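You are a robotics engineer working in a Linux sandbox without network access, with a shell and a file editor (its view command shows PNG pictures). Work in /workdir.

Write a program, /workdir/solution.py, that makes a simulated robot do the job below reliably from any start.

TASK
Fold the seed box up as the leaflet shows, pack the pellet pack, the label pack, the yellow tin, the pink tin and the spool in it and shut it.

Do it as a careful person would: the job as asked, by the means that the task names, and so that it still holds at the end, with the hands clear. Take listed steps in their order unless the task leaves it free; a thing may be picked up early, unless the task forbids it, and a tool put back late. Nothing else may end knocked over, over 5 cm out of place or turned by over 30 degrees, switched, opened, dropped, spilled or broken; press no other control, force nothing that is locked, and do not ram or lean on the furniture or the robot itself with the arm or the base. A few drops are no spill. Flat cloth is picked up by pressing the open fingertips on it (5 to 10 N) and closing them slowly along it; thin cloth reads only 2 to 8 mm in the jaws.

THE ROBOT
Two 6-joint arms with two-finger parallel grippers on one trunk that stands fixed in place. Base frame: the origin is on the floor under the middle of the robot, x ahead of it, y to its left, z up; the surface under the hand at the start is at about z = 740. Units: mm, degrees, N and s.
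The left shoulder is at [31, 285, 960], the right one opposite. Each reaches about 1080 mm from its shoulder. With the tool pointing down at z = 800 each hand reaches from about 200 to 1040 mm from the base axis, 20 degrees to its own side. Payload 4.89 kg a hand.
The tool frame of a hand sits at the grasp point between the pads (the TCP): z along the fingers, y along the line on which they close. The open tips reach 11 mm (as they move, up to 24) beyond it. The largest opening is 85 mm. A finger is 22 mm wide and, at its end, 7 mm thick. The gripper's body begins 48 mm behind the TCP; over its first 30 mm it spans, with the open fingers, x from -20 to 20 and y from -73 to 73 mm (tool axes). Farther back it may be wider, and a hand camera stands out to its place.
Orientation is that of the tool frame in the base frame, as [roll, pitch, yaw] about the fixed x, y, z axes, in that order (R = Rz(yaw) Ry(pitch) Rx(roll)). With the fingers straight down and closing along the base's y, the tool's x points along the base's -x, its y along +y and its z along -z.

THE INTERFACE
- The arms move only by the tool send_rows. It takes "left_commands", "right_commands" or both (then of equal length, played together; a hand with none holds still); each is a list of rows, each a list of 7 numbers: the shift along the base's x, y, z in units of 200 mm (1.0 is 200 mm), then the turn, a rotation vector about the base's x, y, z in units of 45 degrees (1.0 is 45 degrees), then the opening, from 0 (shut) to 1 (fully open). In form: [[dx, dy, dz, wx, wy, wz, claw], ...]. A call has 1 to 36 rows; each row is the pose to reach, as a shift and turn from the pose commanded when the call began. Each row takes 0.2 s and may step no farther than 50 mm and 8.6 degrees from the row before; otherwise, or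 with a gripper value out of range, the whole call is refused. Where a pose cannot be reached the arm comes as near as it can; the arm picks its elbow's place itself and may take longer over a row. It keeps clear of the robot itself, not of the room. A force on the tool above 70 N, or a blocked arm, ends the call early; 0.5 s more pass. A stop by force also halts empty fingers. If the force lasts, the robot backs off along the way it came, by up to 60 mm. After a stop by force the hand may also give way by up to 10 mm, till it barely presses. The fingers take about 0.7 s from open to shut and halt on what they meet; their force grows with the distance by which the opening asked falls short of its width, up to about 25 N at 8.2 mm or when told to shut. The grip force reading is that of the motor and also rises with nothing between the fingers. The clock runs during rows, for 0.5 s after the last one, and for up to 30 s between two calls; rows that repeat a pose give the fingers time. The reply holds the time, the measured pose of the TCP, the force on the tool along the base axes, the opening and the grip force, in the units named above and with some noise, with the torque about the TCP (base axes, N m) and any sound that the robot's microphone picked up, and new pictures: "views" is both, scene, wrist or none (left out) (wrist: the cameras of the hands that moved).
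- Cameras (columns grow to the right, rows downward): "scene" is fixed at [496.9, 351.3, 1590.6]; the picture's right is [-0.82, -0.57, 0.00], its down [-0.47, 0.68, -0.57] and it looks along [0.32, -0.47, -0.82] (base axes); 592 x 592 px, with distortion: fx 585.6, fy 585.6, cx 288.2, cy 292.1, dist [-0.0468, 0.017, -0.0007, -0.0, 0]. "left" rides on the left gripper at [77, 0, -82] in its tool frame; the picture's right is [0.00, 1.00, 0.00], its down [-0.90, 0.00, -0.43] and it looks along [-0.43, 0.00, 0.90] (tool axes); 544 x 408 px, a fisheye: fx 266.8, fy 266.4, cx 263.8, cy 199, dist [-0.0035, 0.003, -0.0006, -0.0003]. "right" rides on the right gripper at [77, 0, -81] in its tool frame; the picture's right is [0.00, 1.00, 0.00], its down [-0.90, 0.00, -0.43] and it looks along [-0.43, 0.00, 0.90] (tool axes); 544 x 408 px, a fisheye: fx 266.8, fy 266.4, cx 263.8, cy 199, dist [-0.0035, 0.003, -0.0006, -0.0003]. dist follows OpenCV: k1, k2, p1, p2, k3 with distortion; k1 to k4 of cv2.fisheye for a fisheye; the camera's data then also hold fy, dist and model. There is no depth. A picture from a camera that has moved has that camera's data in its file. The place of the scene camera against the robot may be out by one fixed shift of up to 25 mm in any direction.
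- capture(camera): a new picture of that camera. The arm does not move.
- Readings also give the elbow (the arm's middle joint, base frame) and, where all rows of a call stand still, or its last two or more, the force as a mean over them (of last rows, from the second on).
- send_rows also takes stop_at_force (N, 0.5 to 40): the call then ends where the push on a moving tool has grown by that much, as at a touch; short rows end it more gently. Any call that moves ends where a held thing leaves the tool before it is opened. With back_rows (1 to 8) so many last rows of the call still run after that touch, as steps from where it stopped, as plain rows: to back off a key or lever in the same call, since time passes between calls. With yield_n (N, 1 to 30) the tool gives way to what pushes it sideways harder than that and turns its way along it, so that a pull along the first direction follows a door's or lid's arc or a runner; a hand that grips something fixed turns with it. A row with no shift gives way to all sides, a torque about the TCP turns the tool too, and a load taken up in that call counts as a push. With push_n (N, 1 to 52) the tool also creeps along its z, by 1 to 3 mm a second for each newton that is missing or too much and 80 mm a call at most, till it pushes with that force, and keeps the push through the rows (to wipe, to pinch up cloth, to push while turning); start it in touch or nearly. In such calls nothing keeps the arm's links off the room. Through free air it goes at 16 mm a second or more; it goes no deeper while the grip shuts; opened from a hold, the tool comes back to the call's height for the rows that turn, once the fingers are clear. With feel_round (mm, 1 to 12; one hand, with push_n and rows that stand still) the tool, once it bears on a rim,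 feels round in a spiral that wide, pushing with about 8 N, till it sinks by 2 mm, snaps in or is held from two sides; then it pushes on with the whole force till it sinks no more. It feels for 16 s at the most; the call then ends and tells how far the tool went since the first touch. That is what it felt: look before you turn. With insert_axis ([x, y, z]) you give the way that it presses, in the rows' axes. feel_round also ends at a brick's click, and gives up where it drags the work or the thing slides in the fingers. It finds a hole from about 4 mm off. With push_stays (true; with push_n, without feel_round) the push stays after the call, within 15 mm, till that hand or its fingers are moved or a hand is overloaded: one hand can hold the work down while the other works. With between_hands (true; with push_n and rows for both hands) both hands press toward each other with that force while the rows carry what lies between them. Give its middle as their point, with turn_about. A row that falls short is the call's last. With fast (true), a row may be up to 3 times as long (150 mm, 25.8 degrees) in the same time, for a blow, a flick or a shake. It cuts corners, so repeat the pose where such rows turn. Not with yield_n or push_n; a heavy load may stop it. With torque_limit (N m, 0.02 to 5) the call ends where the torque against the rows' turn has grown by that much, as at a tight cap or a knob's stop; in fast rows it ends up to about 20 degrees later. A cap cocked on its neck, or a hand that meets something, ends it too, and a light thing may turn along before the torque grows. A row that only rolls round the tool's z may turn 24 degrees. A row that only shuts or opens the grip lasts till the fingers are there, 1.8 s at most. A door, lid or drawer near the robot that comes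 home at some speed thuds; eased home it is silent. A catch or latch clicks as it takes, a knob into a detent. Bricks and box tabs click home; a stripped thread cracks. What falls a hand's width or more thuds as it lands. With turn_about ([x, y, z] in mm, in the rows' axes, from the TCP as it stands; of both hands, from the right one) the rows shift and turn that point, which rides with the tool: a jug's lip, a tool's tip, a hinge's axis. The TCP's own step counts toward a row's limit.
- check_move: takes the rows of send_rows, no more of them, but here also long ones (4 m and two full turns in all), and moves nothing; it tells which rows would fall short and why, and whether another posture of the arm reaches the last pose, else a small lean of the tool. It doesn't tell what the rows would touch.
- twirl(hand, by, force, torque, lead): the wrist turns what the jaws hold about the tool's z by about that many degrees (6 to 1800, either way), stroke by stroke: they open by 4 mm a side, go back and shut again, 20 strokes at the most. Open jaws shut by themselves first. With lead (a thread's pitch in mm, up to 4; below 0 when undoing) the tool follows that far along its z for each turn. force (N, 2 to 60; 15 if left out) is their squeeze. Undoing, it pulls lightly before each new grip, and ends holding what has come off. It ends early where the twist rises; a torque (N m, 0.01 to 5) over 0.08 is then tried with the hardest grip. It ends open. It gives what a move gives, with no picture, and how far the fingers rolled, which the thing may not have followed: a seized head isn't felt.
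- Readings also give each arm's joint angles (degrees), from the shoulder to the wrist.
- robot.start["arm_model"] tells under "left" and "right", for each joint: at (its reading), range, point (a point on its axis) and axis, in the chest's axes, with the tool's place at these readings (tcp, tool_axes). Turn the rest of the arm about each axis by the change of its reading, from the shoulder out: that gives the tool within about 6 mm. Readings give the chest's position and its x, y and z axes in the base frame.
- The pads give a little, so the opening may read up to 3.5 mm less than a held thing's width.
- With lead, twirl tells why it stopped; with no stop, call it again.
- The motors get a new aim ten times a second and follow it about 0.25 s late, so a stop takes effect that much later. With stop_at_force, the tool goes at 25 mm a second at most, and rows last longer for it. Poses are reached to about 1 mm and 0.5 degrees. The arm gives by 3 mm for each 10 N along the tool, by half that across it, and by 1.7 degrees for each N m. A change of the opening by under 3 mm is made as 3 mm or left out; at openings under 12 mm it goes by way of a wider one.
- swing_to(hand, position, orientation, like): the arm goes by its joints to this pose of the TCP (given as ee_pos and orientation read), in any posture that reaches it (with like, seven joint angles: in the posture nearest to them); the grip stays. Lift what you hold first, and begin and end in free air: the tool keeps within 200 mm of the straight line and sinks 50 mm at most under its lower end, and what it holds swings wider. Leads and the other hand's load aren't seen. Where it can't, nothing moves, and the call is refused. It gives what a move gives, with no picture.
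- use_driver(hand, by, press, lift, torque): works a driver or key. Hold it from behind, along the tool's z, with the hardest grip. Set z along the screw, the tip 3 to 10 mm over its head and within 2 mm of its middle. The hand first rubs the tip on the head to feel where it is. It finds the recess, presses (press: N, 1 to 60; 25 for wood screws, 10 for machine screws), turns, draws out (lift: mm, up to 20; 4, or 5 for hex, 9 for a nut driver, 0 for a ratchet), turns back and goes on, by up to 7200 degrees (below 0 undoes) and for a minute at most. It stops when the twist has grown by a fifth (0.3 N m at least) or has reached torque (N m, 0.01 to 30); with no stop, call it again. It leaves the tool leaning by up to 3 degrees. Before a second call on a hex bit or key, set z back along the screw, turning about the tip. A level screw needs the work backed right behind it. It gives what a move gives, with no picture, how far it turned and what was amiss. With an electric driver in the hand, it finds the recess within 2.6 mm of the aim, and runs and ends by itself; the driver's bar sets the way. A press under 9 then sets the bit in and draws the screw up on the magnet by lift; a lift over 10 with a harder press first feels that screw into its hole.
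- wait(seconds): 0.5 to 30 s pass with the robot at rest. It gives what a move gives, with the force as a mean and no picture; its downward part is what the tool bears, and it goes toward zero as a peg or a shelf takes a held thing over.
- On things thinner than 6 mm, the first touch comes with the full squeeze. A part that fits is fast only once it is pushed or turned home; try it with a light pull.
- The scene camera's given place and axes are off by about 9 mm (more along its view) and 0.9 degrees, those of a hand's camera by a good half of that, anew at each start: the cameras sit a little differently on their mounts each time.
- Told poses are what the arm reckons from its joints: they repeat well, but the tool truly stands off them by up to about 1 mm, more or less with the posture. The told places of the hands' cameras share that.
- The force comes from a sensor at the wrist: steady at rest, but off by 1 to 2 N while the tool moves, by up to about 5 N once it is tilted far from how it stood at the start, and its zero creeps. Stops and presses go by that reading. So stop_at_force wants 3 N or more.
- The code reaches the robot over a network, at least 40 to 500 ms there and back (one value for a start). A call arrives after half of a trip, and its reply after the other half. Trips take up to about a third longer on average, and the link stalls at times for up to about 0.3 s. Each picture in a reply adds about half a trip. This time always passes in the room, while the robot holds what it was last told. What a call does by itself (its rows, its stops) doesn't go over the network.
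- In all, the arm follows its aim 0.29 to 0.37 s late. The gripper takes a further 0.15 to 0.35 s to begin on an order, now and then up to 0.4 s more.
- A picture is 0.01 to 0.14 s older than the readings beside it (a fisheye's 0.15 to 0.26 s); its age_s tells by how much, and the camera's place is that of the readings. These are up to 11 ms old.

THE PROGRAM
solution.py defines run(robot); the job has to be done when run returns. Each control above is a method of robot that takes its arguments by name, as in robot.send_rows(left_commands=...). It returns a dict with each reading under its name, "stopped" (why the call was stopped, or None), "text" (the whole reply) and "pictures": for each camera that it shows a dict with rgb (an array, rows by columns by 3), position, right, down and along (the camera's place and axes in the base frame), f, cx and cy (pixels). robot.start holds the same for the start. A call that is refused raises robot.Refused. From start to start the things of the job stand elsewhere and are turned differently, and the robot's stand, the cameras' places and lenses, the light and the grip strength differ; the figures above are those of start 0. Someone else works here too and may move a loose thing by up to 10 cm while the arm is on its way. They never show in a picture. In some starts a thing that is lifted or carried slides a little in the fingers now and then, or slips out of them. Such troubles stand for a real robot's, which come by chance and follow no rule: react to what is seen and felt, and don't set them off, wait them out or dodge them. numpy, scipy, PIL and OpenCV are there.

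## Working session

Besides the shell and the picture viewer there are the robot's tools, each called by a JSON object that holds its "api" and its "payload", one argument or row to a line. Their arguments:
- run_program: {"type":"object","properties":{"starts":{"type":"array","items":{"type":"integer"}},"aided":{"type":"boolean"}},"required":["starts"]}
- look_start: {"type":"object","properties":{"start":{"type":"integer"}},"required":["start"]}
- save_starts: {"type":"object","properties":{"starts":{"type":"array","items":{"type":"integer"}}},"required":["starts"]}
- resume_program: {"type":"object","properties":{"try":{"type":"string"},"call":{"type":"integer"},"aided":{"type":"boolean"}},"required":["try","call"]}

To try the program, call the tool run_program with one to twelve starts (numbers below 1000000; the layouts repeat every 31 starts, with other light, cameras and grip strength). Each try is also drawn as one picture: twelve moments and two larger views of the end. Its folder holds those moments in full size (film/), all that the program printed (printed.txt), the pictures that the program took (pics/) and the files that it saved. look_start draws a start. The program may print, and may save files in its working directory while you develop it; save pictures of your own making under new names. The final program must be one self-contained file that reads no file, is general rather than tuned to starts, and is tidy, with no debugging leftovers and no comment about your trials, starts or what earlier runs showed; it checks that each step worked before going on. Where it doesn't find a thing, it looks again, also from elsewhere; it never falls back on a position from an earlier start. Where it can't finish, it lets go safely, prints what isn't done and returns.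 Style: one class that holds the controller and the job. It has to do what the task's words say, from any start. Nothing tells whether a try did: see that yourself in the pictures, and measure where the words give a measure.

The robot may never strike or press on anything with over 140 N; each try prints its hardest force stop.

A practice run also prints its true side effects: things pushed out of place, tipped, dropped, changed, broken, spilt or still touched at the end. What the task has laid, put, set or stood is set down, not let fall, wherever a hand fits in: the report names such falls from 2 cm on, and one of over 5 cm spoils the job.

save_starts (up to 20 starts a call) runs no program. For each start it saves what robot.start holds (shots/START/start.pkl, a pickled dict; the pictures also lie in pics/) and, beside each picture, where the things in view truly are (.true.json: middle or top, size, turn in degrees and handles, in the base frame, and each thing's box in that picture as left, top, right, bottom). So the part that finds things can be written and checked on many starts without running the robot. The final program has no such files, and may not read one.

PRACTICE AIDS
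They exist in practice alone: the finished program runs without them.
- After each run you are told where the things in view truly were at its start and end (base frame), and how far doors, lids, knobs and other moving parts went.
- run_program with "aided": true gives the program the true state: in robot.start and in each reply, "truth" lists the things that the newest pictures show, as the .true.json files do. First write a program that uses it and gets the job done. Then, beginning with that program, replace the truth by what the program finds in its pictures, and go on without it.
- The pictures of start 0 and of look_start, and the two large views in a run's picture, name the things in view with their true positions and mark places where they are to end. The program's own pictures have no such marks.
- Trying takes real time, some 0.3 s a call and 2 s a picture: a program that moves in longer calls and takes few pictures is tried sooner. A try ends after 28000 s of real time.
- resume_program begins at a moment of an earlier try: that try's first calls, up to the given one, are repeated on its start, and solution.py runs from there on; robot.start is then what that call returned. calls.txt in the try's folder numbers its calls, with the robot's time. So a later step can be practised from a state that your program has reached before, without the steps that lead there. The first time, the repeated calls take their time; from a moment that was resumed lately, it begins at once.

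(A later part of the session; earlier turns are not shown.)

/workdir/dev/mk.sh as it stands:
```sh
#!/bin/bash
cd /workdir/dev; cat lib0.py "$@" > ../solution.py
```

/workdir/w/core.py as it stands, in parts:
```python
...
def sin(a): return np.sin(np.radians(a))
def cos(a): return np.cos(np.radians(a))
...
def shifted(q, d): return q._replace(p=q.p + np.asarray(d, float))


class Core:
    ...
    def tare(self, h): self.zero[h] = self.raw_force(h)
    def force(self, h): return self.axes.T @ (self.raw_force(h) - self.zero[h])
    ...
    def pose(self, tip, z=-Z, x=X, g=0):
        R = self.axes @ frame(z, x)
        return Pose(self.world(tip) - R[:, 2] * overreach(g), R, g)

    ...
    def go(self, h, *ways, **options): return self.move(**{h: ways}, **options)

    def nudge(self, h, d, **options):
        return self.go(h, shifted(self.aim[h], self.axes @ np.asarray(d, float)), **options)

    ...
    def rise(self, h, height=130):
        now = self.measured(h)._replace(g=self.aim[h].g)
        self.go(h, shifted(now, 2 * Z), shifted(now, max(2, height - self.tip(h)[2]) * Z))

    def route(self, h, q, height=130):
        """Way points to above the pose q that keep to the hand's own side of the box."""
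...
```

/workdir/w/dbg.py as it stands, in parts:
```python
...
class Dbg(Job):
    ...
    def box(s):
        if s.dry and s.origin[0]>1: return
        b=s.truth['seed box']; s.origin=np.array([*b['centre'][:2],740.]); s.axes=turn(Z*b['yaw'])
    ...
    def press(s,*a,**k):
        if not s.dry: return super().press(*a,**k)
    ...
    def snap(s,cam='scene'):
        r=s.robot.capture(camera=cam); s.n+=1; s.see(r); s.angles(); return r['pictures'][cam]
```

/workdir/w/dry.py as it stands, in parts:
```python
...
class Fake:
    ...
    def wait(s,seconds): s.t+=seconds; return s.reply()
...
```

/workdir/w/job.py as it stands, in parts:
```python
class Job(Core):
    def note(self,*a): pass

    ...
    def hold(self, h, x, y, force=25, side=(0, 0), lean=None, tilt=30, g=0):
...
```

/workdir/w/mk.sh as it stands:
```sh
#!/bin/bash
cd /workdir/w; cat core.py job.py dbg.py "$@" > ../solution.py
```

{"api": "resume_program", "payload": {
  "try": "033_start9",
  "call": 120,
  "aided": true
}}

```text
start 9: the program ran to its end; ended at 422 s after 47 calls; force stops 0; side effects: seed box lid is still touched; picture: runs/034_start9/film.png
truly, at the start (base frame, mm): seed box middle [752.0, -245.0, 741.0], turned 173.0 degrees; pellet pack middle [655.0, 28.0, 752.0], turned -159.0 degrees; seed box inside top [752.0, -247.0, 743.0], turned 173.0 degrees; label pack middle [860.0, 242.0, 750.0], turned 96.0 degrees; yellow tin middle [898.0, 75.0, 751.0], turned -42.0 degrees; pink tin middle [952.0, -24.0, 751.0], turned 1.0 degrees; spool middle [638.0, 169.0, 753.0], turned 156.0 degrees; seed box right back ear middle [612.0, -340.0, 741.0], turned to 0.0 degrees (shut 90.0, open 0.0); seed box right side middle [626.0, -229.0, 741.0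], turned to 0.0 degrees (shut 90.0, open 0.0); seed box right lid wing middle [608.0, -451.0, 741.0], turned to 0.0 degrees (shut 90.0, open 0.0); seed box back wall middle [738.0, -356.0, 741.0], turned to -0.0 degrees (shut 90.0, open 0.0); seed box right front ear middle [640.0, -117.0, 741.0], turned to -0.0 degrees (shut 90.0, open 0.0); seed box lid middle [724.0, -462.0, 741.0], turned to 0.0 degrees (shut 90.0, open 0.0); seed box front wall middle [766.0, -134.0, 741.0], turned to -0.0 degrees (shut 90.0, open 0.0); seed box lid flap middle [712.0, -564.0, 741.0], turned to 0.0 degrees (shut 90.0, open 0.0); seed box wall top middle [770.0, -105.0, 741.0], turned to -0.0 degrees (shut 90.0, open 0.0)
truly, at the end (base frame, mm): seed box middle [663.0, -171.0, 742.0], turned -180.0 degrees; pellet pack middle [655.0, 28.0, 752.0], turned -159.0 degrees; seed box inside top [663.0, -172.0, 743.0], turned -180.0 degrees; label pack middle [860.0, 242.0, 750.0], turned 96.0 degrees; yellow tin middle [898.0, 75.0, 751.0], turned -42.0 degrees; pink tin middle [952.0, -24.0, 751.0], turned 1.0 degrees; spool middle [638.0, 169.0, 753.0], turned 156.0 degrees; seed box lid middle [664.0, -390.0, 741.0], turned to 0.0 degrees (shut 90.0, open 0.0); seed box back wall middle [664.0, -283.0, 741.0], turned to -0.0 degrees (shut 90.0, open 0.0); seed box left lid wing middle [759.0, -393.0, 761.0], turned to 95.2 degrees (shut 90.0, open 0.0); seed box right lid wing middle [568.0, -393.0, 761.0], turned to 94.9 degrees (shut 90.0, open 0.0); seed box lid flap middle [664.0, -473.0, 763.0], turned to 85.3 degrees (shut 90.0, open 0.0); seed box left back ear middle [737.0, -254.0, 768.0], turned to 90.0 degrees (shut 90.0, open 0.0); seed box right back ear middle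 [590.0, -254.0, 767.0], turned to 90.4 degrees (shut 90.0, open 0.0); seed box left side middle [765.0, -170.0, 767.0], turned to 89.0 degrees (shut 90.0, open 0.0); seed box right side middle [562.0, -171.0, 767.0], turned to 89.0 degrees (shut 90.0, open 0.0)
truly, parts that move: seed box right back ear turns from 90 (shut) to 0 (open) degrees: 0 at the start, 0 to 90.4 on the way, 90.4 at the end; seed box right side turns from 90 (shut) to 0 (open) degrees: 0 at the start, 0 to 89.1 on the way, 89 at the end; seed box right lid wing turns from 90 (shut) to 0 (open) degrees: 0 at the start, 0 to 167.1 on the way, 94.9 at the end; seed box back wall turns from 90 (shut) to 0 (open) degrees: -0 at the start, -0 to -0 on the way, -0 at the end; seed box right front ear turns from 90 (shut) to 0 (open) degrees: -0 at the start, -0 to 90 on the way, 89.6 at the end; seed box lid turns from 90 (shut) to 0 (open) degrees: 0 at the start, 0 to 0.1 on the way, 0 at the end; seed box front wall turns from 90 (shut) to 0 (open) degrees: -0 at the start, -0 to 90.5 on the way, 89.5 at the end; seed box lid flap turns from 90 (shut) to 0 (open) degrees: 0 at the start, 0 to 150.4 on the way, 85.3 at the end
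   LBE=90 LS=89 RBE=90 RLW=95 RS=89 ('box', [663.0, -170.0, 742.0], -180.0, 0)
#140 table t=359 | R [-157.8  201.8    0.2] e[ 0.3 -0.3  1.7] F[-0.1 -0.3  1.8] g0.0
#141 edge t=361 | R [-151.7  201.4    0.4] e[-4.2 -0.7  1.9] F[-15.2  -0.3   1.4] g0.0
#141 pressed t=361 | L [-10.4 200.1   7.5] e[ 0.9  2.6 23. ] F[ 8.4 -2.2 33.9] g0.0 | R [-151.7  201.4    0.4] e[-4.2 -0.7  1.9] F[-15.2  -0.3   1.4] g0.0
     IW=94 LBE=90 LLW=64 LS=89 RBE=90 RS=89 ('box', [663.0, -170.0, 742.0], -180.0, 0)
#142 arc t=364 | L [-10.4 200.1   7.5] e[ 0.9  2.6 23. ] F[ 7.8 -1.9 33.4] g0.0 | R [-128.4  201.7   39.4] e[-2.6 -0.4  4.3] F[-8.8 -0.3  6.6] g0.0
     IW=94 LBE=90 LLW=31 LS=89 RBE=90 RS=89 ('box', [663.0, -170.0, 742.0], -180.0, 0)
     LBE=90 LLW=168 LS=89 RBE=90 RLW=95 RS=89 ('box', [663.0, -170.0, 742.0], -180.0, 0)
#144 over t=373 | R [-78.4 275.    9.9] e[-0.6 -0.   1.6] F[-2.7 -0.3  2.8] g0.0
     IW=94 LBE=90 LLW=91 LS=89 RBE=90 RS=89 ('box', [663.0, -170.0, 742.0], -180.0, 0)
     LBE=90 LLW=167 LS=89 RBE=90 RLW=95 RS=89 ('box', [663.0, -170.0, 742.0], -180.0, 0)
#146 over t=380 | R [-78.1 275.5  10.6] e[-0.3  0.5  2.3] F[-2.1 -0.3  3. ] g0.0
     IW=94 LBE=90 LLW=95 LS=89 RBE=90 RS=89 ('box', [663.0, -170.0, 742.0], -180.0, 0)
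#153 table t=396 | R [ -9.6 361.    0. ] e[ 0.5 -0.   1.5] F[-0.9 -0.8  1.2] g0.0
#154 edge t=398 | R [ -9.7 354.5   0. ] e[0.4 4.2 1.5] F[ 0.4 11.8  2.5] g0.0
#155 pressed t=400 | L [-10.6 200.3   7.4] e[-3.1 -0.9 23.7] F[ 1.  -8.9 34.9] g0.0 | R [ -9.7 354.5   0. ] e[0.2 5.7 1.3] F[ 0.3 14.7  2.1] g0.0
     LBE=90 LLW=95 LS=89 LF=62 RBE=90 RLW=95 RS=89 ('box', [663.0, -170.0, 742.0], -180.0, 0)
#156 arc t=403 | L [-10.6 200.2   7.4] e[-3.1 -1.  23.7] F[ 0.4 -8.3 34.3] g0.0 | R [ -9.7 332.3  38.8] e[0.2 3.8 6.3] F[ 2.  11.3 11.8] g0.0
     LBE=90 LLW=95 LS=89 LF=29 RBE=90 RLW=95 RS=89 ('box', [663.0, -170.0, 742.0], -180.0, 0)
     LBE=90 LLW=95 LS=89 LF=150 RBE=90 RLW=95 RS=89 ('box', [663.0, -170.0, 742.0], -180.0, 0)
#158 over t=411 | R [ -9.8 285.3  14.8] e[0.3 0.3 2.1] F[1.5 2.9 2. ] g0.0
     LBE=90 LLW=95 LS=89 LF=81 RBE=90 RLW=95 RS=89 ('box', [663.0, -170.0, 742.0], -180.0, 0)
     LBE=90 LLW=95 LS=89 LF=150 RBE=90 RLW=95 RS=89 ('box', [663.0, -171.0, 742.0], -180.0, 0)
#160 over t=417 | R [ -9.8 285.4  14.9] e[0.3 0.5 2.1] F[1.  1.9 2.8] g0.0
     LBE=90 LLW=95 LS=89 LF=85 RBE=90 RLW=95 RS=89 ('box', [663.0, -171.0, 742.0], -180.0, 0)
     LBE=90 LLW=95 LS=89 LF=85 RBE=90 RLW=95 RS=89 ('box', [663.0, -171.0, 742.0], -180.0, 0)
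```

```bash
cd /workdir/w; cat >> job.py <<'E'

    def behind_lid(self, x, angle):
        """The right fingertip against the outer face of the lid, at the summed angle of back wall and lid."""
        wall = min(angle, 90)
        along, out = np.array([0, cos(angle), sin(angle)]), np.array([0, sin(angle), -cos(angle)])
        hinge = np.array([x, 86.6 + 51 * cos(wall), 1.5 + 51 * sin(wall)])
        tilt = np.interp(angle, [50, 150], [50, 10])
        z, top = np.array([0, -sin(tilt), -cos(tilt)]), np.array([0, -cos(tilt), sin(tilt)])
        gap = 1.5 + 20 * max(0, np.tan(np.radians(90 - tilt - angle)) if angle < 60 else 0)
        return self.pose(hinge + 145 * along + gap * out - 11 * top, z, -top)

    def raise_back(self):
        h = 'right'
        at = lambda a: self.behind_lid(86, a)
        start = shifted(at(-1), 40 * self.axes @ Y)
        self.go(h, *self.route(h, start), shifted(start, 30 * Z), start, at(-1), step=30, rest=1)
        self.tare(h)
        for a in range(0, 90, 30):
            self.go(h, *map(at, np.linspace(a + 3, a + 30, 8)), rest=2, views='wrist'); self.note(a + 30, h)
        self.go(h, *map(at, np.linspace(85, 25, 10)), shifted(at(25), 60 * self.axes @ Y), views='both')

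    def shut(self):
        at = lambda a: self.behind_lid(10, a)
        start = shifted(at(25), 60 * self.axes @ Y)
        self.go('right', *self.route('right', start), start, at(25))
        horn = self.pose([0, -88, 56.5], [0, .18, -1], -Y)
        self.go('left', *self.route('left', horn), shifted(horn, 20 * Z), shifted(horn, 5 * Z), rest=2)
        self.tare('left'); self.tare('right')
        self.nudge('left', -11 * Z, step=4, rest=2)
        self.press('left', [0, 0, 18])
        last = 25
        for a in (90, 120, 135, 150, 158, 164, 170):
            self.go('right', *map(at, np.linspace(last, a, (a - last) // 4 + 1)), rest=2, views='wrist'); self.note(a)
            last = a
            if np.linalg.norm(self.force('right')) > 12: return
        self.nudge('left', [0, -5, 14]); self.nudge('left', [0, -50, 50])
        for a in (174, 177, 180, 182, 184):
            self.go('right', at(a), step=4, rest=2, views='wrist'); self.note(a, 'right')
            if np.linalg.norm(self.force('right')) > 15: break
        self.rise('right')
E
cat > t.py <<'E'
def run(robot):
    s=Dbg(robot); s.quiet=False; s.box()
    s.rise('left'); s.hold('left',0,-25)
    s.raise_back()
    s.rise('left'); s.snap(); s.box()
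    s.shut(); s.snap('left')
    robot.wait(seconds=10); s.snap()
E
./mk.sh t.py; tail -2 ../runs/034_start9/calls.txt; python dry.py 421.5
```

```text
166 421.4 s send_rows
167 421.6 s capture
!!  LOW(3, 'L', 0, 17) rise:136 < run:399
!!  LOW(-18, 'R', 13, 29) raise_back:316 < run:400
!!  LOW(-17, 'R', 0, 29) raise_back:319 < run:400
!!  GAP(4, 2, 24, 31) shut:333 < run:402
!!  GAP(-5, 1, 31, 22) shut:333 < run:402
!!  GAP(-14, 1, 31, 22) shut:333 < run:402
!!  GAP(-18, 0, 34, 31) shut:336 < run:402
!!  GAP(1, 0, 31, 34) shut:336 < run:402
dry done 27 calls 75 s
```

```bash
cd /workdir/w; wc -l *.py; cat core.py
```

```text
  146 core.py
   56 dbg.py
   88 dry.py
  194 job.py
    7 t.py
  491 total
import re
import numpy as np
from collections import namedtuple
from scipy.spatial.transform import Rotation

Pose = namedtuple('Pose', 'p R g')      # TCP, tool axes, opening in mm
HANDS = ('left', 'right')
ARM_FOOT = {'left': np.array([60., 420., 0.]), 'right': np.array([60., -420., 0.])}
X, Y, Z = np.eye(3)
CARD = 3.0
Panel = namedtuple('Panel', 'out hinge length')
NEAR_SIDE, FAR_SIDE = Panel(X, 101.5, 51.2), Panel(-X, 101.5, 51.2)
NEAR_WING, FAR_WING, FLAP = Panel(X, 97, 43), Panel(-X, 97, 43), Panel(Y, 301, 42)


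def sin(a): return np.sin(np.radians(a))
def cos(a): return np.cos(np.radians(a))
def azimuth(v): return np.degrees(np.arctan2(v[1], v[0]))
def wrap(a): return (a + 180) % 360 - 180
def unit(v): return np.asarray(v, float) / np.linalg.norm(v)
def turn(v): return Rotation.from_rotvec(np.asarray(v, float), degrees=True).as_matrix()
def turn_of(R): return Rotation.from_matrix(R).as_rotvec(degrees=True)


def frame(z, x):
    z = unit(z)
    x = unit(np.asarray(x, float) - z * (z @ x))
    return np.c_[x, np.cross(z, x), z]


def overreach(g):
    return np.interp(g, [0, 20, 30, 40, 50, 60, 70, 78, 85], [24.1, 24, 23.4, 22.4, 21, 19, 16.3, 13.6, 10.9])


def tip_of(q): return q.p + q.R[:, 2] * overreach(q.g)
def shifted(q, d): return q._replace(p=q.p + np.asarray(d, float))


class Core:
    def __init__(self, robot):
        self.robot, self.reply = robot, robot.start
        self.aim = {h: self.measured(h) for h in HANDS}
        self.zero = {h: np.zeros(3) for h in HANDS}
        self.origin, self.axes = np.array([0, 0, 740.]), np.eye(3)

    def measured(self, h):
        r = self.reply
        R = Rotation.from_euler('xyz', r[h + '_orientation'], degrees=True).as_matrix()
        return Pose(np.array(r[h + '_ee_pos'], float), R, float(np.clip(r[h + '_gripper_width'], 0, 85)))

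    def raw_force(self, h):
        return np.array(self.reply.get(h + '_mean force') or self.reply[h + '_ft_force'], float)

    def tare(self, h): self.zero[h] = self.raw_force(h)
    def force(self, h): return self.axes.T @ (self.raw_force(h) - self.zero[h])
    def world(self, p): return self.origin + self.axes @ np.asarray(p, float)
    def local(self, p): return self.axes.T @ (np.asarray(p, float) - self.origin)
    def tip(self, h): return self.local(tip_of(self.measured(h)))

    def pose(self, tip, z=-Z, x=X, g=0):
        R = self.axes @ frame(z, x)
        return Pose(self.world(tip) - R[:, 2] * overreach(g), R, g)

    def rows_between(self, h, a, b, step, swing):
        def split(q):
            axis = np.cross(-Z, q.R[:, 2])
            n = np.linalg.norm(axis)
            lean = axis / (n + 1e-9) * np.degrees(np.arctan2(n, -q.R[2, 2]))
            home = 180 + azimuth(q.p - ARM_FOOT[h])
            return np.r_[lean, home + wrap(azimuth(turn(-lean) @ q.R[:, 0]) - home)]
        w = turn_of(b.R @ a.R.T)
        if np.linalg.norm(w) < 60:
            angle, at = np.linalg.norm(w), lambda t: turn(w * t) @ a.R
        else:
            u, v = split(a), split(b)
            angle = np.linalg.norm((v - u)[:3]) + abs((v - u)[3])
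            def at(t):
                m = u + (v - u) * t
                return turn(m[:3]) @ frame(-Z, [cos(m[3]), sin(m[3]), 0])
        n = int(np.ceil(max(np.linalg.norm(b.p - a.p) / step, angle / swing, 1)))
        return [Pose(a.p + (b.p - a.p) * t, at(t), b.g) for t in np.arange(1, n + 1) / n]

    def move(self, step=42, swing=8, rest=0, views=None, left=(), right=(), **options):
        rows = {}
        for h, ways in (('left', left), ('right', right)):
            if len(ways):
                ends = [self.aim[h], *ways]
                rows[h] = [q for a, b in zip(ends, ways) for q in self.rows_between(h, a, b, step, swing)]
        n = max(map(len, rows.values())) + rest
        for r in rows.values():
            r += [r[-1]] * (n - len(r))
        done = 0
        while done < n:
            args, end = dict(options), min(done + 36, n)
            for h, r in rows.items():
                a = self.aim[h]
                args[h + '_commands'] = [np.r_[(q.p - a.p) / 200, turn_of(q.R @ a.R.T) / 45, q.g / 85].tolist()
                                         for q in r[done:end]]
            if views and end == n:
                args['views'] = views
            self.reply = self.robot.send_rows(**args)
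            self.sent(rows)
            stop = self.reply['stopped'] or ('out of reach' if 'short by' in self.reply['text'] else '')
            idle = {h: [self.aim[h]] for h in HANDS if h not in rows}
            for h, r in rows.items():
                self.aim[h] = r[end - 1]
            if stop:
                self.aim = {h: self.measured(h)._replace(g=self.aim[h].g) for h in HANDS}
            if 'left the tool' in stop:
                self.note('stop')
                ways = {h: r[done + int(re.search(r'row (\d+)', stop)[1]) - 1:] for h, r in rows.items()}
                return self.move(step=step, swing=swing, views=views, **ways, **idle, **options)
            if stop:
                if 'stop_at_force' in options and stop != 'out of reach':
                    return True
                raise RuntimeError('the arm was stopped: ' + stop)
            done = end
        return False

    def sent(self, rows): pass

    def go(self, h, *ways, **options): return self.move(**{h: ways}, **options)

    def nudge(self, h, d, **options):
        return self.go(h, shifted(self.aim[h], self.axes @ np.asarray(d, float)), **options)

    def press(self, h, want, tolerance=2.5, mask=(1, 1, 1)):
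        for _ in range(5):
            miss = (np.asarray(want) - self.force(h)) * mask
            if np.linalg.norm(miss) < tolerance:
                return
            self.nudge(h, -miss * [.38, .38, .48], step=4, rest=2)

    def rise(self, h, height=130):
        now = self.measured(h)._replace(g=self.aim[h].g)
        self.go(h, shifted(now, 2 * Z), shifted(now, max(2, height - self.tip(h)[2]) * Z))

    def route(self, h, q, height=130):
        """Way points to above the pose q that keep to the hand's own side of the box."""
        ends = [self.aim[h], q]
        ends = [shifted(e, Z * max(0, height - self.local(tip_of(e))[2])) for e in ends]
        a, b = (self.local(tip_of(e)) for e in ends)
        if abs(a[0] - b[0]) < 60:
            return ends
        lane = max(a[1], b[1], 150) if h == 'right' else min(a[1], b[1], -170)
        return [ends[0], *(shifted(e, self.axes @ Y * (lane - p[1])) for e, p in zip(ends, (a, b))), ends[1]]
```

```bash
cd /workdir/w; cat job.py; cat dbg.py; cat t.py; cat mk.sh
```

```text
class Job(Core):
    def note(self,*a): pass

    def drag(self, points, origin, yaw, force=11):
        """Slide the blank under one fingertip of each hand."""
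        start, yaw0 = self.origin.copy(), azimuth(self.axes[:, 0])
        spin = wrap(yaw - yaw0)
        shape = {}
        for h in HANDS:
            away = unit((self.world(points[h]) - ARM_FOOT[h]) * [1, 1, 0])
            tilt = 20 if h == 'left' else 0
            shape[h] = frame(-Z * cos(tilt) + away * sin(tilt), -away), CARD + 11 * sin(tilt)
        def at(h, t, up):
            R, z = shape[h]
            tip = start + (origin - start) * t + turn(Z * (yaw0 + spin * t)) @ points[h] + Z * (z + up)
            return Pose(tip - R[:, 2] * overreach(0), R, 0)
        self.move(rest=2, **{h: [at(h, 0, 110), at(h, 0, 5)] for h in HANDS})
        for h in HANDS: self.tare(h)
        sunk = -.5 * force
        self.move(step=4, rest=2, **{h: [at(h, 0, sunk)] for h in HANDS})
        self.note('down')
        n = int(max(np.linalg.norm(origin - start), abs(spin) * 4) / 6) + 1
        self.move(rest=1, **{h: [at(h, t, sunk) for t in np.arange(1, n + 1) / n] for h in HANDS})
        self.note('drag')
        self.move(**{h: [at(h, 1, 4), at(h, 1, 120)] for h in HANDS})

    def hold(self, h, x, y, force=25, side=(0, 0), lean=None, tilt=30, g=0):
        if lean is None:
            lean = [.4, -.9, 0] if h == 'left' else [.1, 1, 0]
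        lean = unit(lean)
        R = frame(-Z * cos(tilt) - lean * sin(tilt), Y if h == 'left' else -Y)
        q = self.pose([x, y, CARD + abs(R[2, :2]) @ [11, 7]], R[:, 2], R[:, 0], g)
        self.go(h, *self.route(h, q), shifted(q, 20 * Z), shifted(q, 5 * Z), rest=2)
        self.tare(h)
        self.nudge(h, [0, 0, -5 - .35 * force], step=4, rest=2)
        self.press(h, [*side, force])
        self.note('hold', h)

    def behind(self, panel, place, angle, radius):
        """The right fingertip against the outer face of a panel that stands at this angle."""
        out, along = panel.out, X + Y - abs(panel.out)
        tilt = np.interp(angle, [55, 95], [30, 0]) if out[0] > 0 else 15 * out[1]
        corner = (out * (panel.hinge + radius * cos(angle) + 1.5 * sin(angle)) + along * place
                  + Z * (1.5 + radius * sin(angle) - 1.5 * cos(angle)))
        tip = corner + 11 * (out * cos(tilt) - Z * sin(tilt))
        return self.pose(tip, -Z * cos(tilt) - out * sin(tilt) - .25 * Y * along[1], abs(out))

    def overfold(self, panel, place, first, top, repeats=2):
        at = lambda a: self.behind(panel, place, a, panel.length - 12)
        for a in [first] + [65] * (repeats - 1):
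            self.go('right', *map(at, np.linspace(a, top, int((top - a) / 8) + 1)), rest=4, step=15, views='wrist')
            self.note('over', 'right')
            self.go('right', *map(at, np.linspace(top, 65, 8)), views='wrist')

    def hook_panel(self, panel, place, top):
        under = self.behind(panel, place, -35, panel.length)
        out = self.axes @ panel.out
        self.go('right', *self.route('right', shifted(under, 25 * out)), shifted(under, 25 * out), under, rest=1)
        self.tare('right')
        self.overfold(panel, place, -25, top)
        self.go('right', shifted(self.aim['right'], 15 * out), shifted(self.aim['right'], 20 * out + 110 * Z))

    def lift_panel(self, panel, place, second_place, top, force=16):
        h, out, along = 'right', panel.out, X + Y - abs(panel.out)
        at = lambda d, up: self.pose(out * (panel.hinge + panel.length + 11 + d) + along * place + Z * up, -Z, abs(out))
        self.go(h, *self.route(h, at(7, 5)), at(7, 20), at(7, 5), rest=2)
        self.tare(h)
        self.go(h, at(7, -1.5), step=3, rest=2)
        self.note('table', h)
        self.go(h, at(-4, -1.5), step=3, rest=2)
        self.note('edge', h)
        self.press(h, force * out + 2 * Z, 2)
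        self.note('pressed')
        squeeze = self.axes.T @ (self.aim[h].p - self.measured(h).p)
        start = shifted(self.aim[h], -squeeze[2] * Z)
        r = panel.length + squeeze @ out
        arc = lambda a: shifted(start, self.axes @ (-out * (r - r * cos(a) + sin(a)) + Z * (r * sin(a) + cos(a))))
        self.go(h, *map(arc, (0, 4, 9, 15, 22, 30, 38, 46, 54, 62)), rest=2, views='wrist')
        self.note('arc')
        first = self.behind(panel, second_place, 8, panel.length + 8)
        self.go(h, at(-16, panel.length - 4), at(8, panel.length - 6), shifted(first, 25 * Z), first, step=20, views='wrist')
        self.overfold(panel, second_place, 18, top)
        self.rise(h)

    def ear_pose(self, h, k, j, a):
        along, out = np.array([-k * sin(a), j * cos(a), 0]), np.array([k * cos(a), j * sin(a), 0])
        x = Y if h == 'right' and j < 0 else X
        half = 11 * abs(out @ x) + 7 * np.sqrt(1 - (out @ x) ** 2)
        return self.pose([k * 103, j * 83.2, 13] + 44 * along + (half + 1.5) * out, [-.2 * out[0], -.1 if h == 'right' else .1, -1], x)

    def fold_ear(self, h, k, j, top=150, first=-35):
        at = lambda a: self.ear_pose(h, k, j, a)
        self.go(h, *self.route(h, at(first)), at(first))
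        self.tare(h)
        self.go(h, *map(at, np.linspace(first, top, int((top - first) / 8))), rest=4, step=15, views='wrist')
        self.note('ear', h)
        self.go(h, *map(at, np.linspace(top, 55, 8)), shifted(at(55), 110 * Z), views='wrist')

    def erect_side(self, h, k):
        at = lambda x: self.pose([k * x, -60, 36], [0, -.1 if h == 'right' else .1, -1], Y if h == 'right' else X)
        half = 7 if h == 'right' else 11
        self.go(h, *self.route(h, at(135), 90), at(135))
        self.go(h, at(99 + half), step=8, rest=2, views='wrist'); self.note('erect', h)
        self.go(h, at(135), shifted(at(135), 90 * Z), views='wrist')

    def front_pose(self, x, y, z, tilt, g=0, lean=0):
        """(y, z): tip of the inner pad"""
        R = turn([lean, 0, 0]) @ frame([-sin(tilt), 0, -cos(tilt)], X)
        return self.pose(np.array([x, y, z]) - (Y * cos(lean) + Z * sin(lean)) * g / 2, R[:, 2], R[:, 0], g)

    def hook_front(self, hinge, radius, top):
        h = 'left'
        def at(a):
            z = 1.5 + radius * sin(a) - 8 * cos(a)
            x = np.interp(z, [-12, 10], [93, 82]) if a < 90 else 82
            return self.front_pose(x, hinge - radius * cos(a) - 9 * sin(a), z - 5 * max(0, cos(a)), np.interp(a, [25, 90], [55, 25]))
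        first = -np.degrees(7 / radius)
        under = at(first)
        out = 35 * self.axes @ X
        self.go(h, shifted(under, out + 140 * Z), shifted(under, out), rest=1)
        self.tare(h)
        self.go(h, under, step=8, rest=1); self.note('under', h)
        self.go(h, *map(at, np.linspace(first, top, 20)), rest=5, views='wrist'); self.note('hooked', h)
        self.go(h, *map(at, np.linspace(top, 25, 8)), shifted(at(25), out), shifted(at(25), out + 110 * Z), views='wrist')

    def roll_front(self):
        h = 'left'
        at = lambda y, z, lean, g=52: self.front_pose(52, y, z, 10, g, lean)
        self.go(h, *self.route(h, at(-180, 62, 25)), at(-180, 62, 25))
        self.tare(h)
        self.go(h, at(-145, 78, 25), at(-115, 90, 25), at(-95, 92, 25), step=10)
        for w in [(-81, 91, 25), (-68, 84, 25), (-55, 73, 25), (-47, 63, 22), (-43, 52, 17), (-43, 42, 12), (-46, 31, 6), (-51, 22, 0),
                  (-58, 14, 0), (-64, 10, 0), (-65, 8, 0, 26)]:
            self.go(h, at(*w), step=5, rest=2, views='wrist'); self.note(w)
            if np.linalg.norm(self.force(h)) > 22: return
        self.rise('right', 20)
        self.go(h, at(-80, 8, 0, 0), rest=5, step=2, views='wrist'); self.note('shut')
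        print(self.reply['text'])

    def grip_front(self, x=40):
        h = 'left'
        q = self.pose([x, -83.3, 22], [-.2, 0, -1], X, 35)
        self.go(h, *self.route(h, q, 90), q)
        self.go(h, q._replace(g=0), rest=4)

    def slide_tray(self, origin, yaw):
        h, q = 'left', self.aim['left']
        axes = turn(Z * yaw)
        spin = axes @ self.axes.T
        self.go(h, Pose(origin + spin @ (q.p - self.origin), spin @ q.R, 0), step=10, swing=3, rest=2)
        self.origin, self.axes = origin, axes
        self.go(h, self.aim[h]._replace(g=24), rest=3)
        self.rise(h)

    def behind_lid(self, x, angle):
        """The right fingertip against the outer face of the lid, at the summed angle of back wall and lid."""
        wall = min(angle, 90)
        along, out = np.array([0, cos(angle), sin(angle)]), np.array([0, sin(angle), -cos(angle)])
        hinge = np.array([x, 86.6 + 51 * cos(wall), 1.5 + 51 * sin(wall)])
        tilt = np.interp(angle, [50, 150], [50, 10])
        z, top = np.array([0, -sin(tilt), -cos(tilt)]), np.array([0, -cos(tilt), sin(tilt)])
        gap = 1.5 + 20 * max(0, np.tan(np.radians(90 - tilt - angle)) if angle < 60 else 0)
        return self.pose(hinge + 145 * along + gap * out - 11 * top, z, -top)

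    def raise_back(self):
        h = 'right'
        at = lambda a: self.behind_lid(86, a)
        start = shifted(at(-1), 40 * self.axes @ Y)
        self.go(h, *self.route(h, start), shifted(start, 30 * Z), start, at(-1), step=30, rest=1)
        self.tare(h)
        for a in range(0, 90, 30):
            self.go(h, *map(at, np.linspace(a + 3, a + 30, 8)), rest=2, views='wrist'); self.note(a + 30, h)
        self.go(h, *map(at, np.linspace(85, 25, 10)), shifted(at(25), 60 * self.axes @ Y), views='both')

    def shut(self):
        at = lambda a: self.behind_lid(10, a)
        start = shifted(at(25), 60 * self.axes @ Y)
        self.go('right', *self.route('right', start), start, at(25))
        horn = self.pose([0, -88, 56.5], [0, .18, -1], -Y)
        self.go('left', *self.route('left', horn), shifted(horn, 20 * Z), shifted(horn, 5 * Z), rest=2)
        self.tare('left'); self.tare('right')
        self.nudge('left', -11 * Z, step=4, rest=2)
        self.press('left', [0, 0, 18])
        last = 25
        for a in (90, 120, 135, 150, 158, 164, 170):
            self.go('right', *map(at, np.linspace(last, a, (a - last) // 4 + 1)), rest=2, views='wrist'); self.note(a)
            last = a
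            if np.linalg.norm(self.force('right')) > 12: return
        self.nudge('left', [0, -5, 14]); self.nudge('left', [0, -50, 50])
        for a in (174, 177, 180, 182, 184):
            self.go('right', at(a), step=4, rest=2, views='wrist'); self.note(a, 'right')
            if np.linalg.norm(self.force('right')) > 15: break
        self.rise('right')

np.set_printoptions(precision=1, suppress=True, linewidth=200)
class Dbg(Job):
    quiet=False
    def __init__(s, robot):
        super().__init__(robot); s.n=0; s.truth={}; s.seen={}; s.see(s.reply)
        for h in HANDS:
            if s.aim[h].g<2: s.aim[h]=s.aim[h]._replace(g=0)
        import pickle,os
        import glob
        s.dry=getattr(robot,'dry',None) is True
        if s.dry:
            if robot.state: s.__dict__.update({k:v for k,v in robot.state.items() if k not in('aim','dry')})
            return
        val=lambda f: np.array(list(map(float,os.path.basename(f)[:-4].split('_'))))
        near=[f for f in glob.glob('/workdir/w/st/*.pkl') if s.reply['time_s']>1 and (abs(val(f)-val(s.key()))<[.9,25,25]).all()]
        if near:
            d=pickle.load(open(max(near,key=os.path.getmtime),'rb')); s.n=d.pop('n'); s.aim={h:Pose(*q) for h,q in d.pop('aim').items()}
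            s.__dict__.update(d); s.see(s.reply); print('state loaded')
        elif s.reply['time_s']>1: raise SystemExit('no state for '+s.key())
    def key(s): return '/workdir/w/st/%.1f_%.0f_%.0f.pkl'%(s.reply['time_s'],sum(s.reply['left_ee_pos'])*10,sum(s.reply['right_ee_pos'])*10)
    def move(s,**kw):
        import pickle
        if s.dry: return super().move(**kw)
        try: return super().move(**kw)
        finally:
            d={k:v for k,v in s.__dict__.items() if k not in('robot','reply','aim','dry')}; d['aim']={h:tuple(q) for h,q in s.aim.items()}
            try: pickle.dump(d,open(s.key(),'wb'))
            except Exception as e: print('nosave',e)
    def see(s,r):
        s.seen={x['name'].replace('seed box ',''):x for x in r.get('truth') or []}; s.truth.update(s.seen)
    def box(s):
        if s.dry and s.origin[0]>1: return
        b=s.truth['seed box']; s.origin=np.array([*b['centre'][:2],740.]); s.axes=turn(Z*b['yaw'])
    def sent(s,rows):
        s.n+=1; s.see(s.reply)
        known=('stopped in','time_s','left_','right_','chest','left joints allow','right joints allow')
        extra=[l for l in s.reply['text'].split('\n') if not l.startswith(known)]
        if extra or s.reply['stopped']: print(f'#{s.n} >>',' / '.join(extra)[:300], str(s.reply['stopped'] or '')[:60])
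        if s.reply.get('pictures'): s.angles()
    def note(s,tag,*hs):
        if s.quiet or s.dry: return
        t=f'#{s.n} {tag} t={s.reply["time_s"]:.0f}'
        for h in hs or HANDS:
            m=s.measured(h)
            t+=f' | {h[0].upper()} {s.tip(h)} e{s.axes.T@(m.p-s.aim[h].p)} F{s.force(h)} g{m.g:.1f}'
        print(t)
    def press(s,*a,**k):
        if not s.dry: return super().press(*a,**k)
    def angles(s):
        if s.dry: return
        ab=lambda n: ''.join(w[0] for w in n.split()).upper() if ' ' in n else n
        b=s.seen.get('seed box')
        print('    ',' '.join(f'{ab(n)}={x["now"]:.0f}' for n,x in sorted(s.seen.items()) if 'now' in x and abs(x['now'])>=.5),('box',b['centre'],b['yaw'],b['tilt']) if b else '')
    def snap(s,cam='scene'):
        r=s.robot.capture(camera=cam); s.n+=1; s.see(r); s.angles(); return r['pictures'][cam]
def run(robot):
    s=Dbg(robot); s.quiet=False; s.box()
    s.rise('left'); s.hold('left',0,-25)
    s.raise_back()
    s.rise('left'); s.snap(); s.box()
    s.shut(); s.snap('left')
    robot.wait(seconds=10); s.snap()
#!/bin/bash
cd /workdir/w; cat core.py job.py dbg.py "$@" > ../solution.py
```

```bash
cd /workdir/w; cat dry.py; ls /workdir /workdir/dev /workdir/runs | head -100
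```

```text
"""Kinematic dry run: python dry.py [state-time]  (runs ../solution.py against a fake robot)"""
import sys,glob,pickle,os,numpy as np,traceback
sys.path.insert(0,'/workdir/dev')
from kin import arms
from scipy.spatial.transform import Rotation as Rot
def hand_spheres(g):
    S=[]
    for s in(-1,1):
        o=g/2; tipz=np.interp(g,[0,20,50,70,85],[24,24,21,16,11])
        for x in(-5,5):
            for z in(tipz-6,tipz-18,tipz-30): S.append((x,s*(o+4),z,6.5))
        k=np.interp(g,[0,85],[50,61])
        for t in(0,.33,.66,1): S.append((0,s*((o+13)*(1-t)+k*t),(tipz-46)*(1-t)+(-62)*t,15))
        S.append((0,s*25,-65,20))
    S+=[(0,0,-90,40),(0,0,-120,40),(0,0,-150,42),(0,0,-180,42),(0,0,-210,42),(0,0,-242,46),(0,0,-265,42)]
    for y in(-10,10): S+=[(82,y,-98,22),(55,y,-112,16),(-42,y,-100,18)]
    return np.array(S,float)
def spheres(h,q,g):
    p,R,pts,axs=arms[h].fk(q); H=hand_spheres(g)
    out=[np.c_[p+H[:,:3]@R.T,H[:,3]]]
    def cap(a,b,r,e0=0,e1=0):
        d=(b-a)/np.linalg.norm(b-a); a=a-d*e0; b=b+d*e1
        n=int(np.linalg.norm(b-a)/30)+2
        out.append(np.c_[np.linspace(a,b,n),np.full(n,r)])
    w=p-242*R[:,2]
    cap(pts[4],w,44,20,0); cap(pts[3],pts[4],44,20,0); cap(pts[2],pts[3],48)
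    return np.vstack(out),len(H)
class Fake:
    class Refused(Exception): pass
    def __init__(s,aim,truth,edge=591,verbose=True):
        s.p={h:np.array(aim[h][0]) for h in aim}; s.R={h:np.array(aim[h][1]) for h in aim}; s.g={h:aim[h][2] for h in aim}
        s.q={}
        for h in aim:
            a=arms[h]; p0,R0,*_=a.fk(a.at); q=a.at
            best=None
            for d in(0,120,-120):
                q0=a.at.copy(); q0[5]=np.clip(q0[5]+d,-170,170)
                q,e=a.ik(s.p[h],s.R[h],q0,200)
                if best is None or e<best[1]-.1: best=(q,e)
            s.q[h]=best[0]
        s.truth=truth; s.t=0; s.n=0; s.edge=edge; s.start=s.reply(); s.issues=[]; s.verbose=verbose; s.dry=True
    def reply(s):
        r={'time_s':s.t,'stopped':None,'text':'time_s','truth':s.truth,'pictures':{}}
        for h in s.p:
            r[h+'_ee_pos']=list(s.p[h]); r[h+'_orientation']=list(Rot.from_matrix(s.R[h]).as_euler('xyz',degrees=True))
            r[h+'_gripper_width']=s.g[h]; r[h+'_ft_force']=[0,0,0]; r[h+'_moment']=[0,0,0]; r[h+'_finger_force']=0
        return r
    def where(s):
        return ' < '.join(f'{f.name}:{f.lineno}' for f in reversed(traceback.extract_stack()) if f.filename=='sol' and f.name not in('move','go','nudge'))
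    def send_rows(s,left_commands=None,right_commands=None,**kw):
        s.n+=1; cmd={h:c for h,c in(('left',left_commands),('right',right_commands)) if c}
        p0,R0=dict(s.p),dict(s.R); gap=(999,); low=(999,); miss=(0,)
        for i in range(len(next(iter(cmd.values())))):
            for h,c in cmd.items():
                r=np.array(c[i]); p=p0[h]+200*r[:3]; R=Rot.from_rotvec(45*r[3:6],degrees=True).as_matrix()@R0[h]
                if np.linalg.norm(p-s.p[h])>50 or Rot.from_matrix(R@s.R[h].T).magnitude()>np.radians(8.6) or not 0<=r[6]<=1: print('REFUSED',s.where())
                s.p[h],s.R[h],s.g[h]=p,R,85*r[6]
                s.q[h],e=arms[h].ik(p,R,s.q[h],30); miss=max(miss,(round(float(e),1),h,i,tuple(s.q[h].round().tolist())))
            (A,n),(B,_)=[spheres(h,s.q[h],s.g[h]) for h in('left','right')]
            D=np.linalg.norm(A[:,None,:3]-B[None,:,:3],axis=2)-A[:,3:]-B[:,3]
            a,b=np.unravel_index(D.argmin(),D.shape); gap=min(gap,(round(D.min()),i,int(a),int(b)))
            for h,S in(('L',A),('R',B)):
                body=np.ones(len(S),bool); body[[0,1,2,3,4,5,11,12,13,14,15,16]]=False
                dz=np.hypot(np.maximum(s.edge-S[:,0],0),np.maximum(S[:,2]-740,0))-S[:,3]
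                dz[~body]=999; low=min(low,(round(dz.min()),h,i,int(dz.argmin())))
            s.t+=.2
        s.t+=.8
        msg=(f' GAP{gap}' if gap[0]<12 else '')+(f' LOW{low}' if low[0]<5 else '')+(f' MISS{miss}' if miss[0]>1 else '')
        if msg:
            s.issues.append(msg+' '+s.where())
            if s.verbose and len(s.issues)<14: print('!!',s.issues[-1])
        return s.reply()
    def capture(s,camera): r=s.reply(); r['pictures']={camera:None}; return r
    def wait(s,seconds): s.t+=seconds; return s.reply()
def load():
    ns={'__name__':'sol'}; exec(compile(open('/workdir/solution.py').read(),'sol','exec'),ns); return ns
if __name__=='__main__':
    ns=load()
    t=float(sys.argv[1])
    if t>0:
        f=max([f for f in glob.glob('/workdir/w/st/*.pkl') if abs(float(os.path.basename(f).split('_')[0])-t)<.35],key=os.path.getmtime)
        d=pickle.load(open(f,'rb')); truth=list(d['truth'].values())
        r=Fake(d['aim'],truth); r.state=d
    else:
        st=pickle.load(open('/workdir/shots/9/start.pkl','rb'))
        import json
        r=Fake({h:(st[h+'_ee_pos'],Rot.from_euler('xyz',st[h+'_orientation'],degrees=True).as_matrix(),85) for h in('left','right')},json.load(open('/workdir/shots/9/pics/000_scene.true.json'))['things']); r.state=None
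    ns['run'](r); print('dry done',r.n,'calls',round(r.t),'s')
/workdir:
dev
leaf.png
m0.png
m1.png
pics
runs
shots
solution.py
start0
w

/workdir/dev:
cam.py
e1.py
e2.py
e3.py
e4.py
e5.py
kin.py
lay.py
lg.sh
lib0.py
mk.sh
o1.py
ops.py

/workdir/runs:
003_start0
004_start0
005_start9
006_start9
007_start9
008_start9
009_start9
010_start9
011_start9
012_start0
013_start0
014_start9
015_start9
016_start9
017_start9
018_start9
019_start9
020_start9
021_start9
022_start9
023_start9
024_start9
025_start9
026_start9
027_start9
028_start9
029_start9
030_start9
031_start9
032_start9
033_start9
034_start9
```

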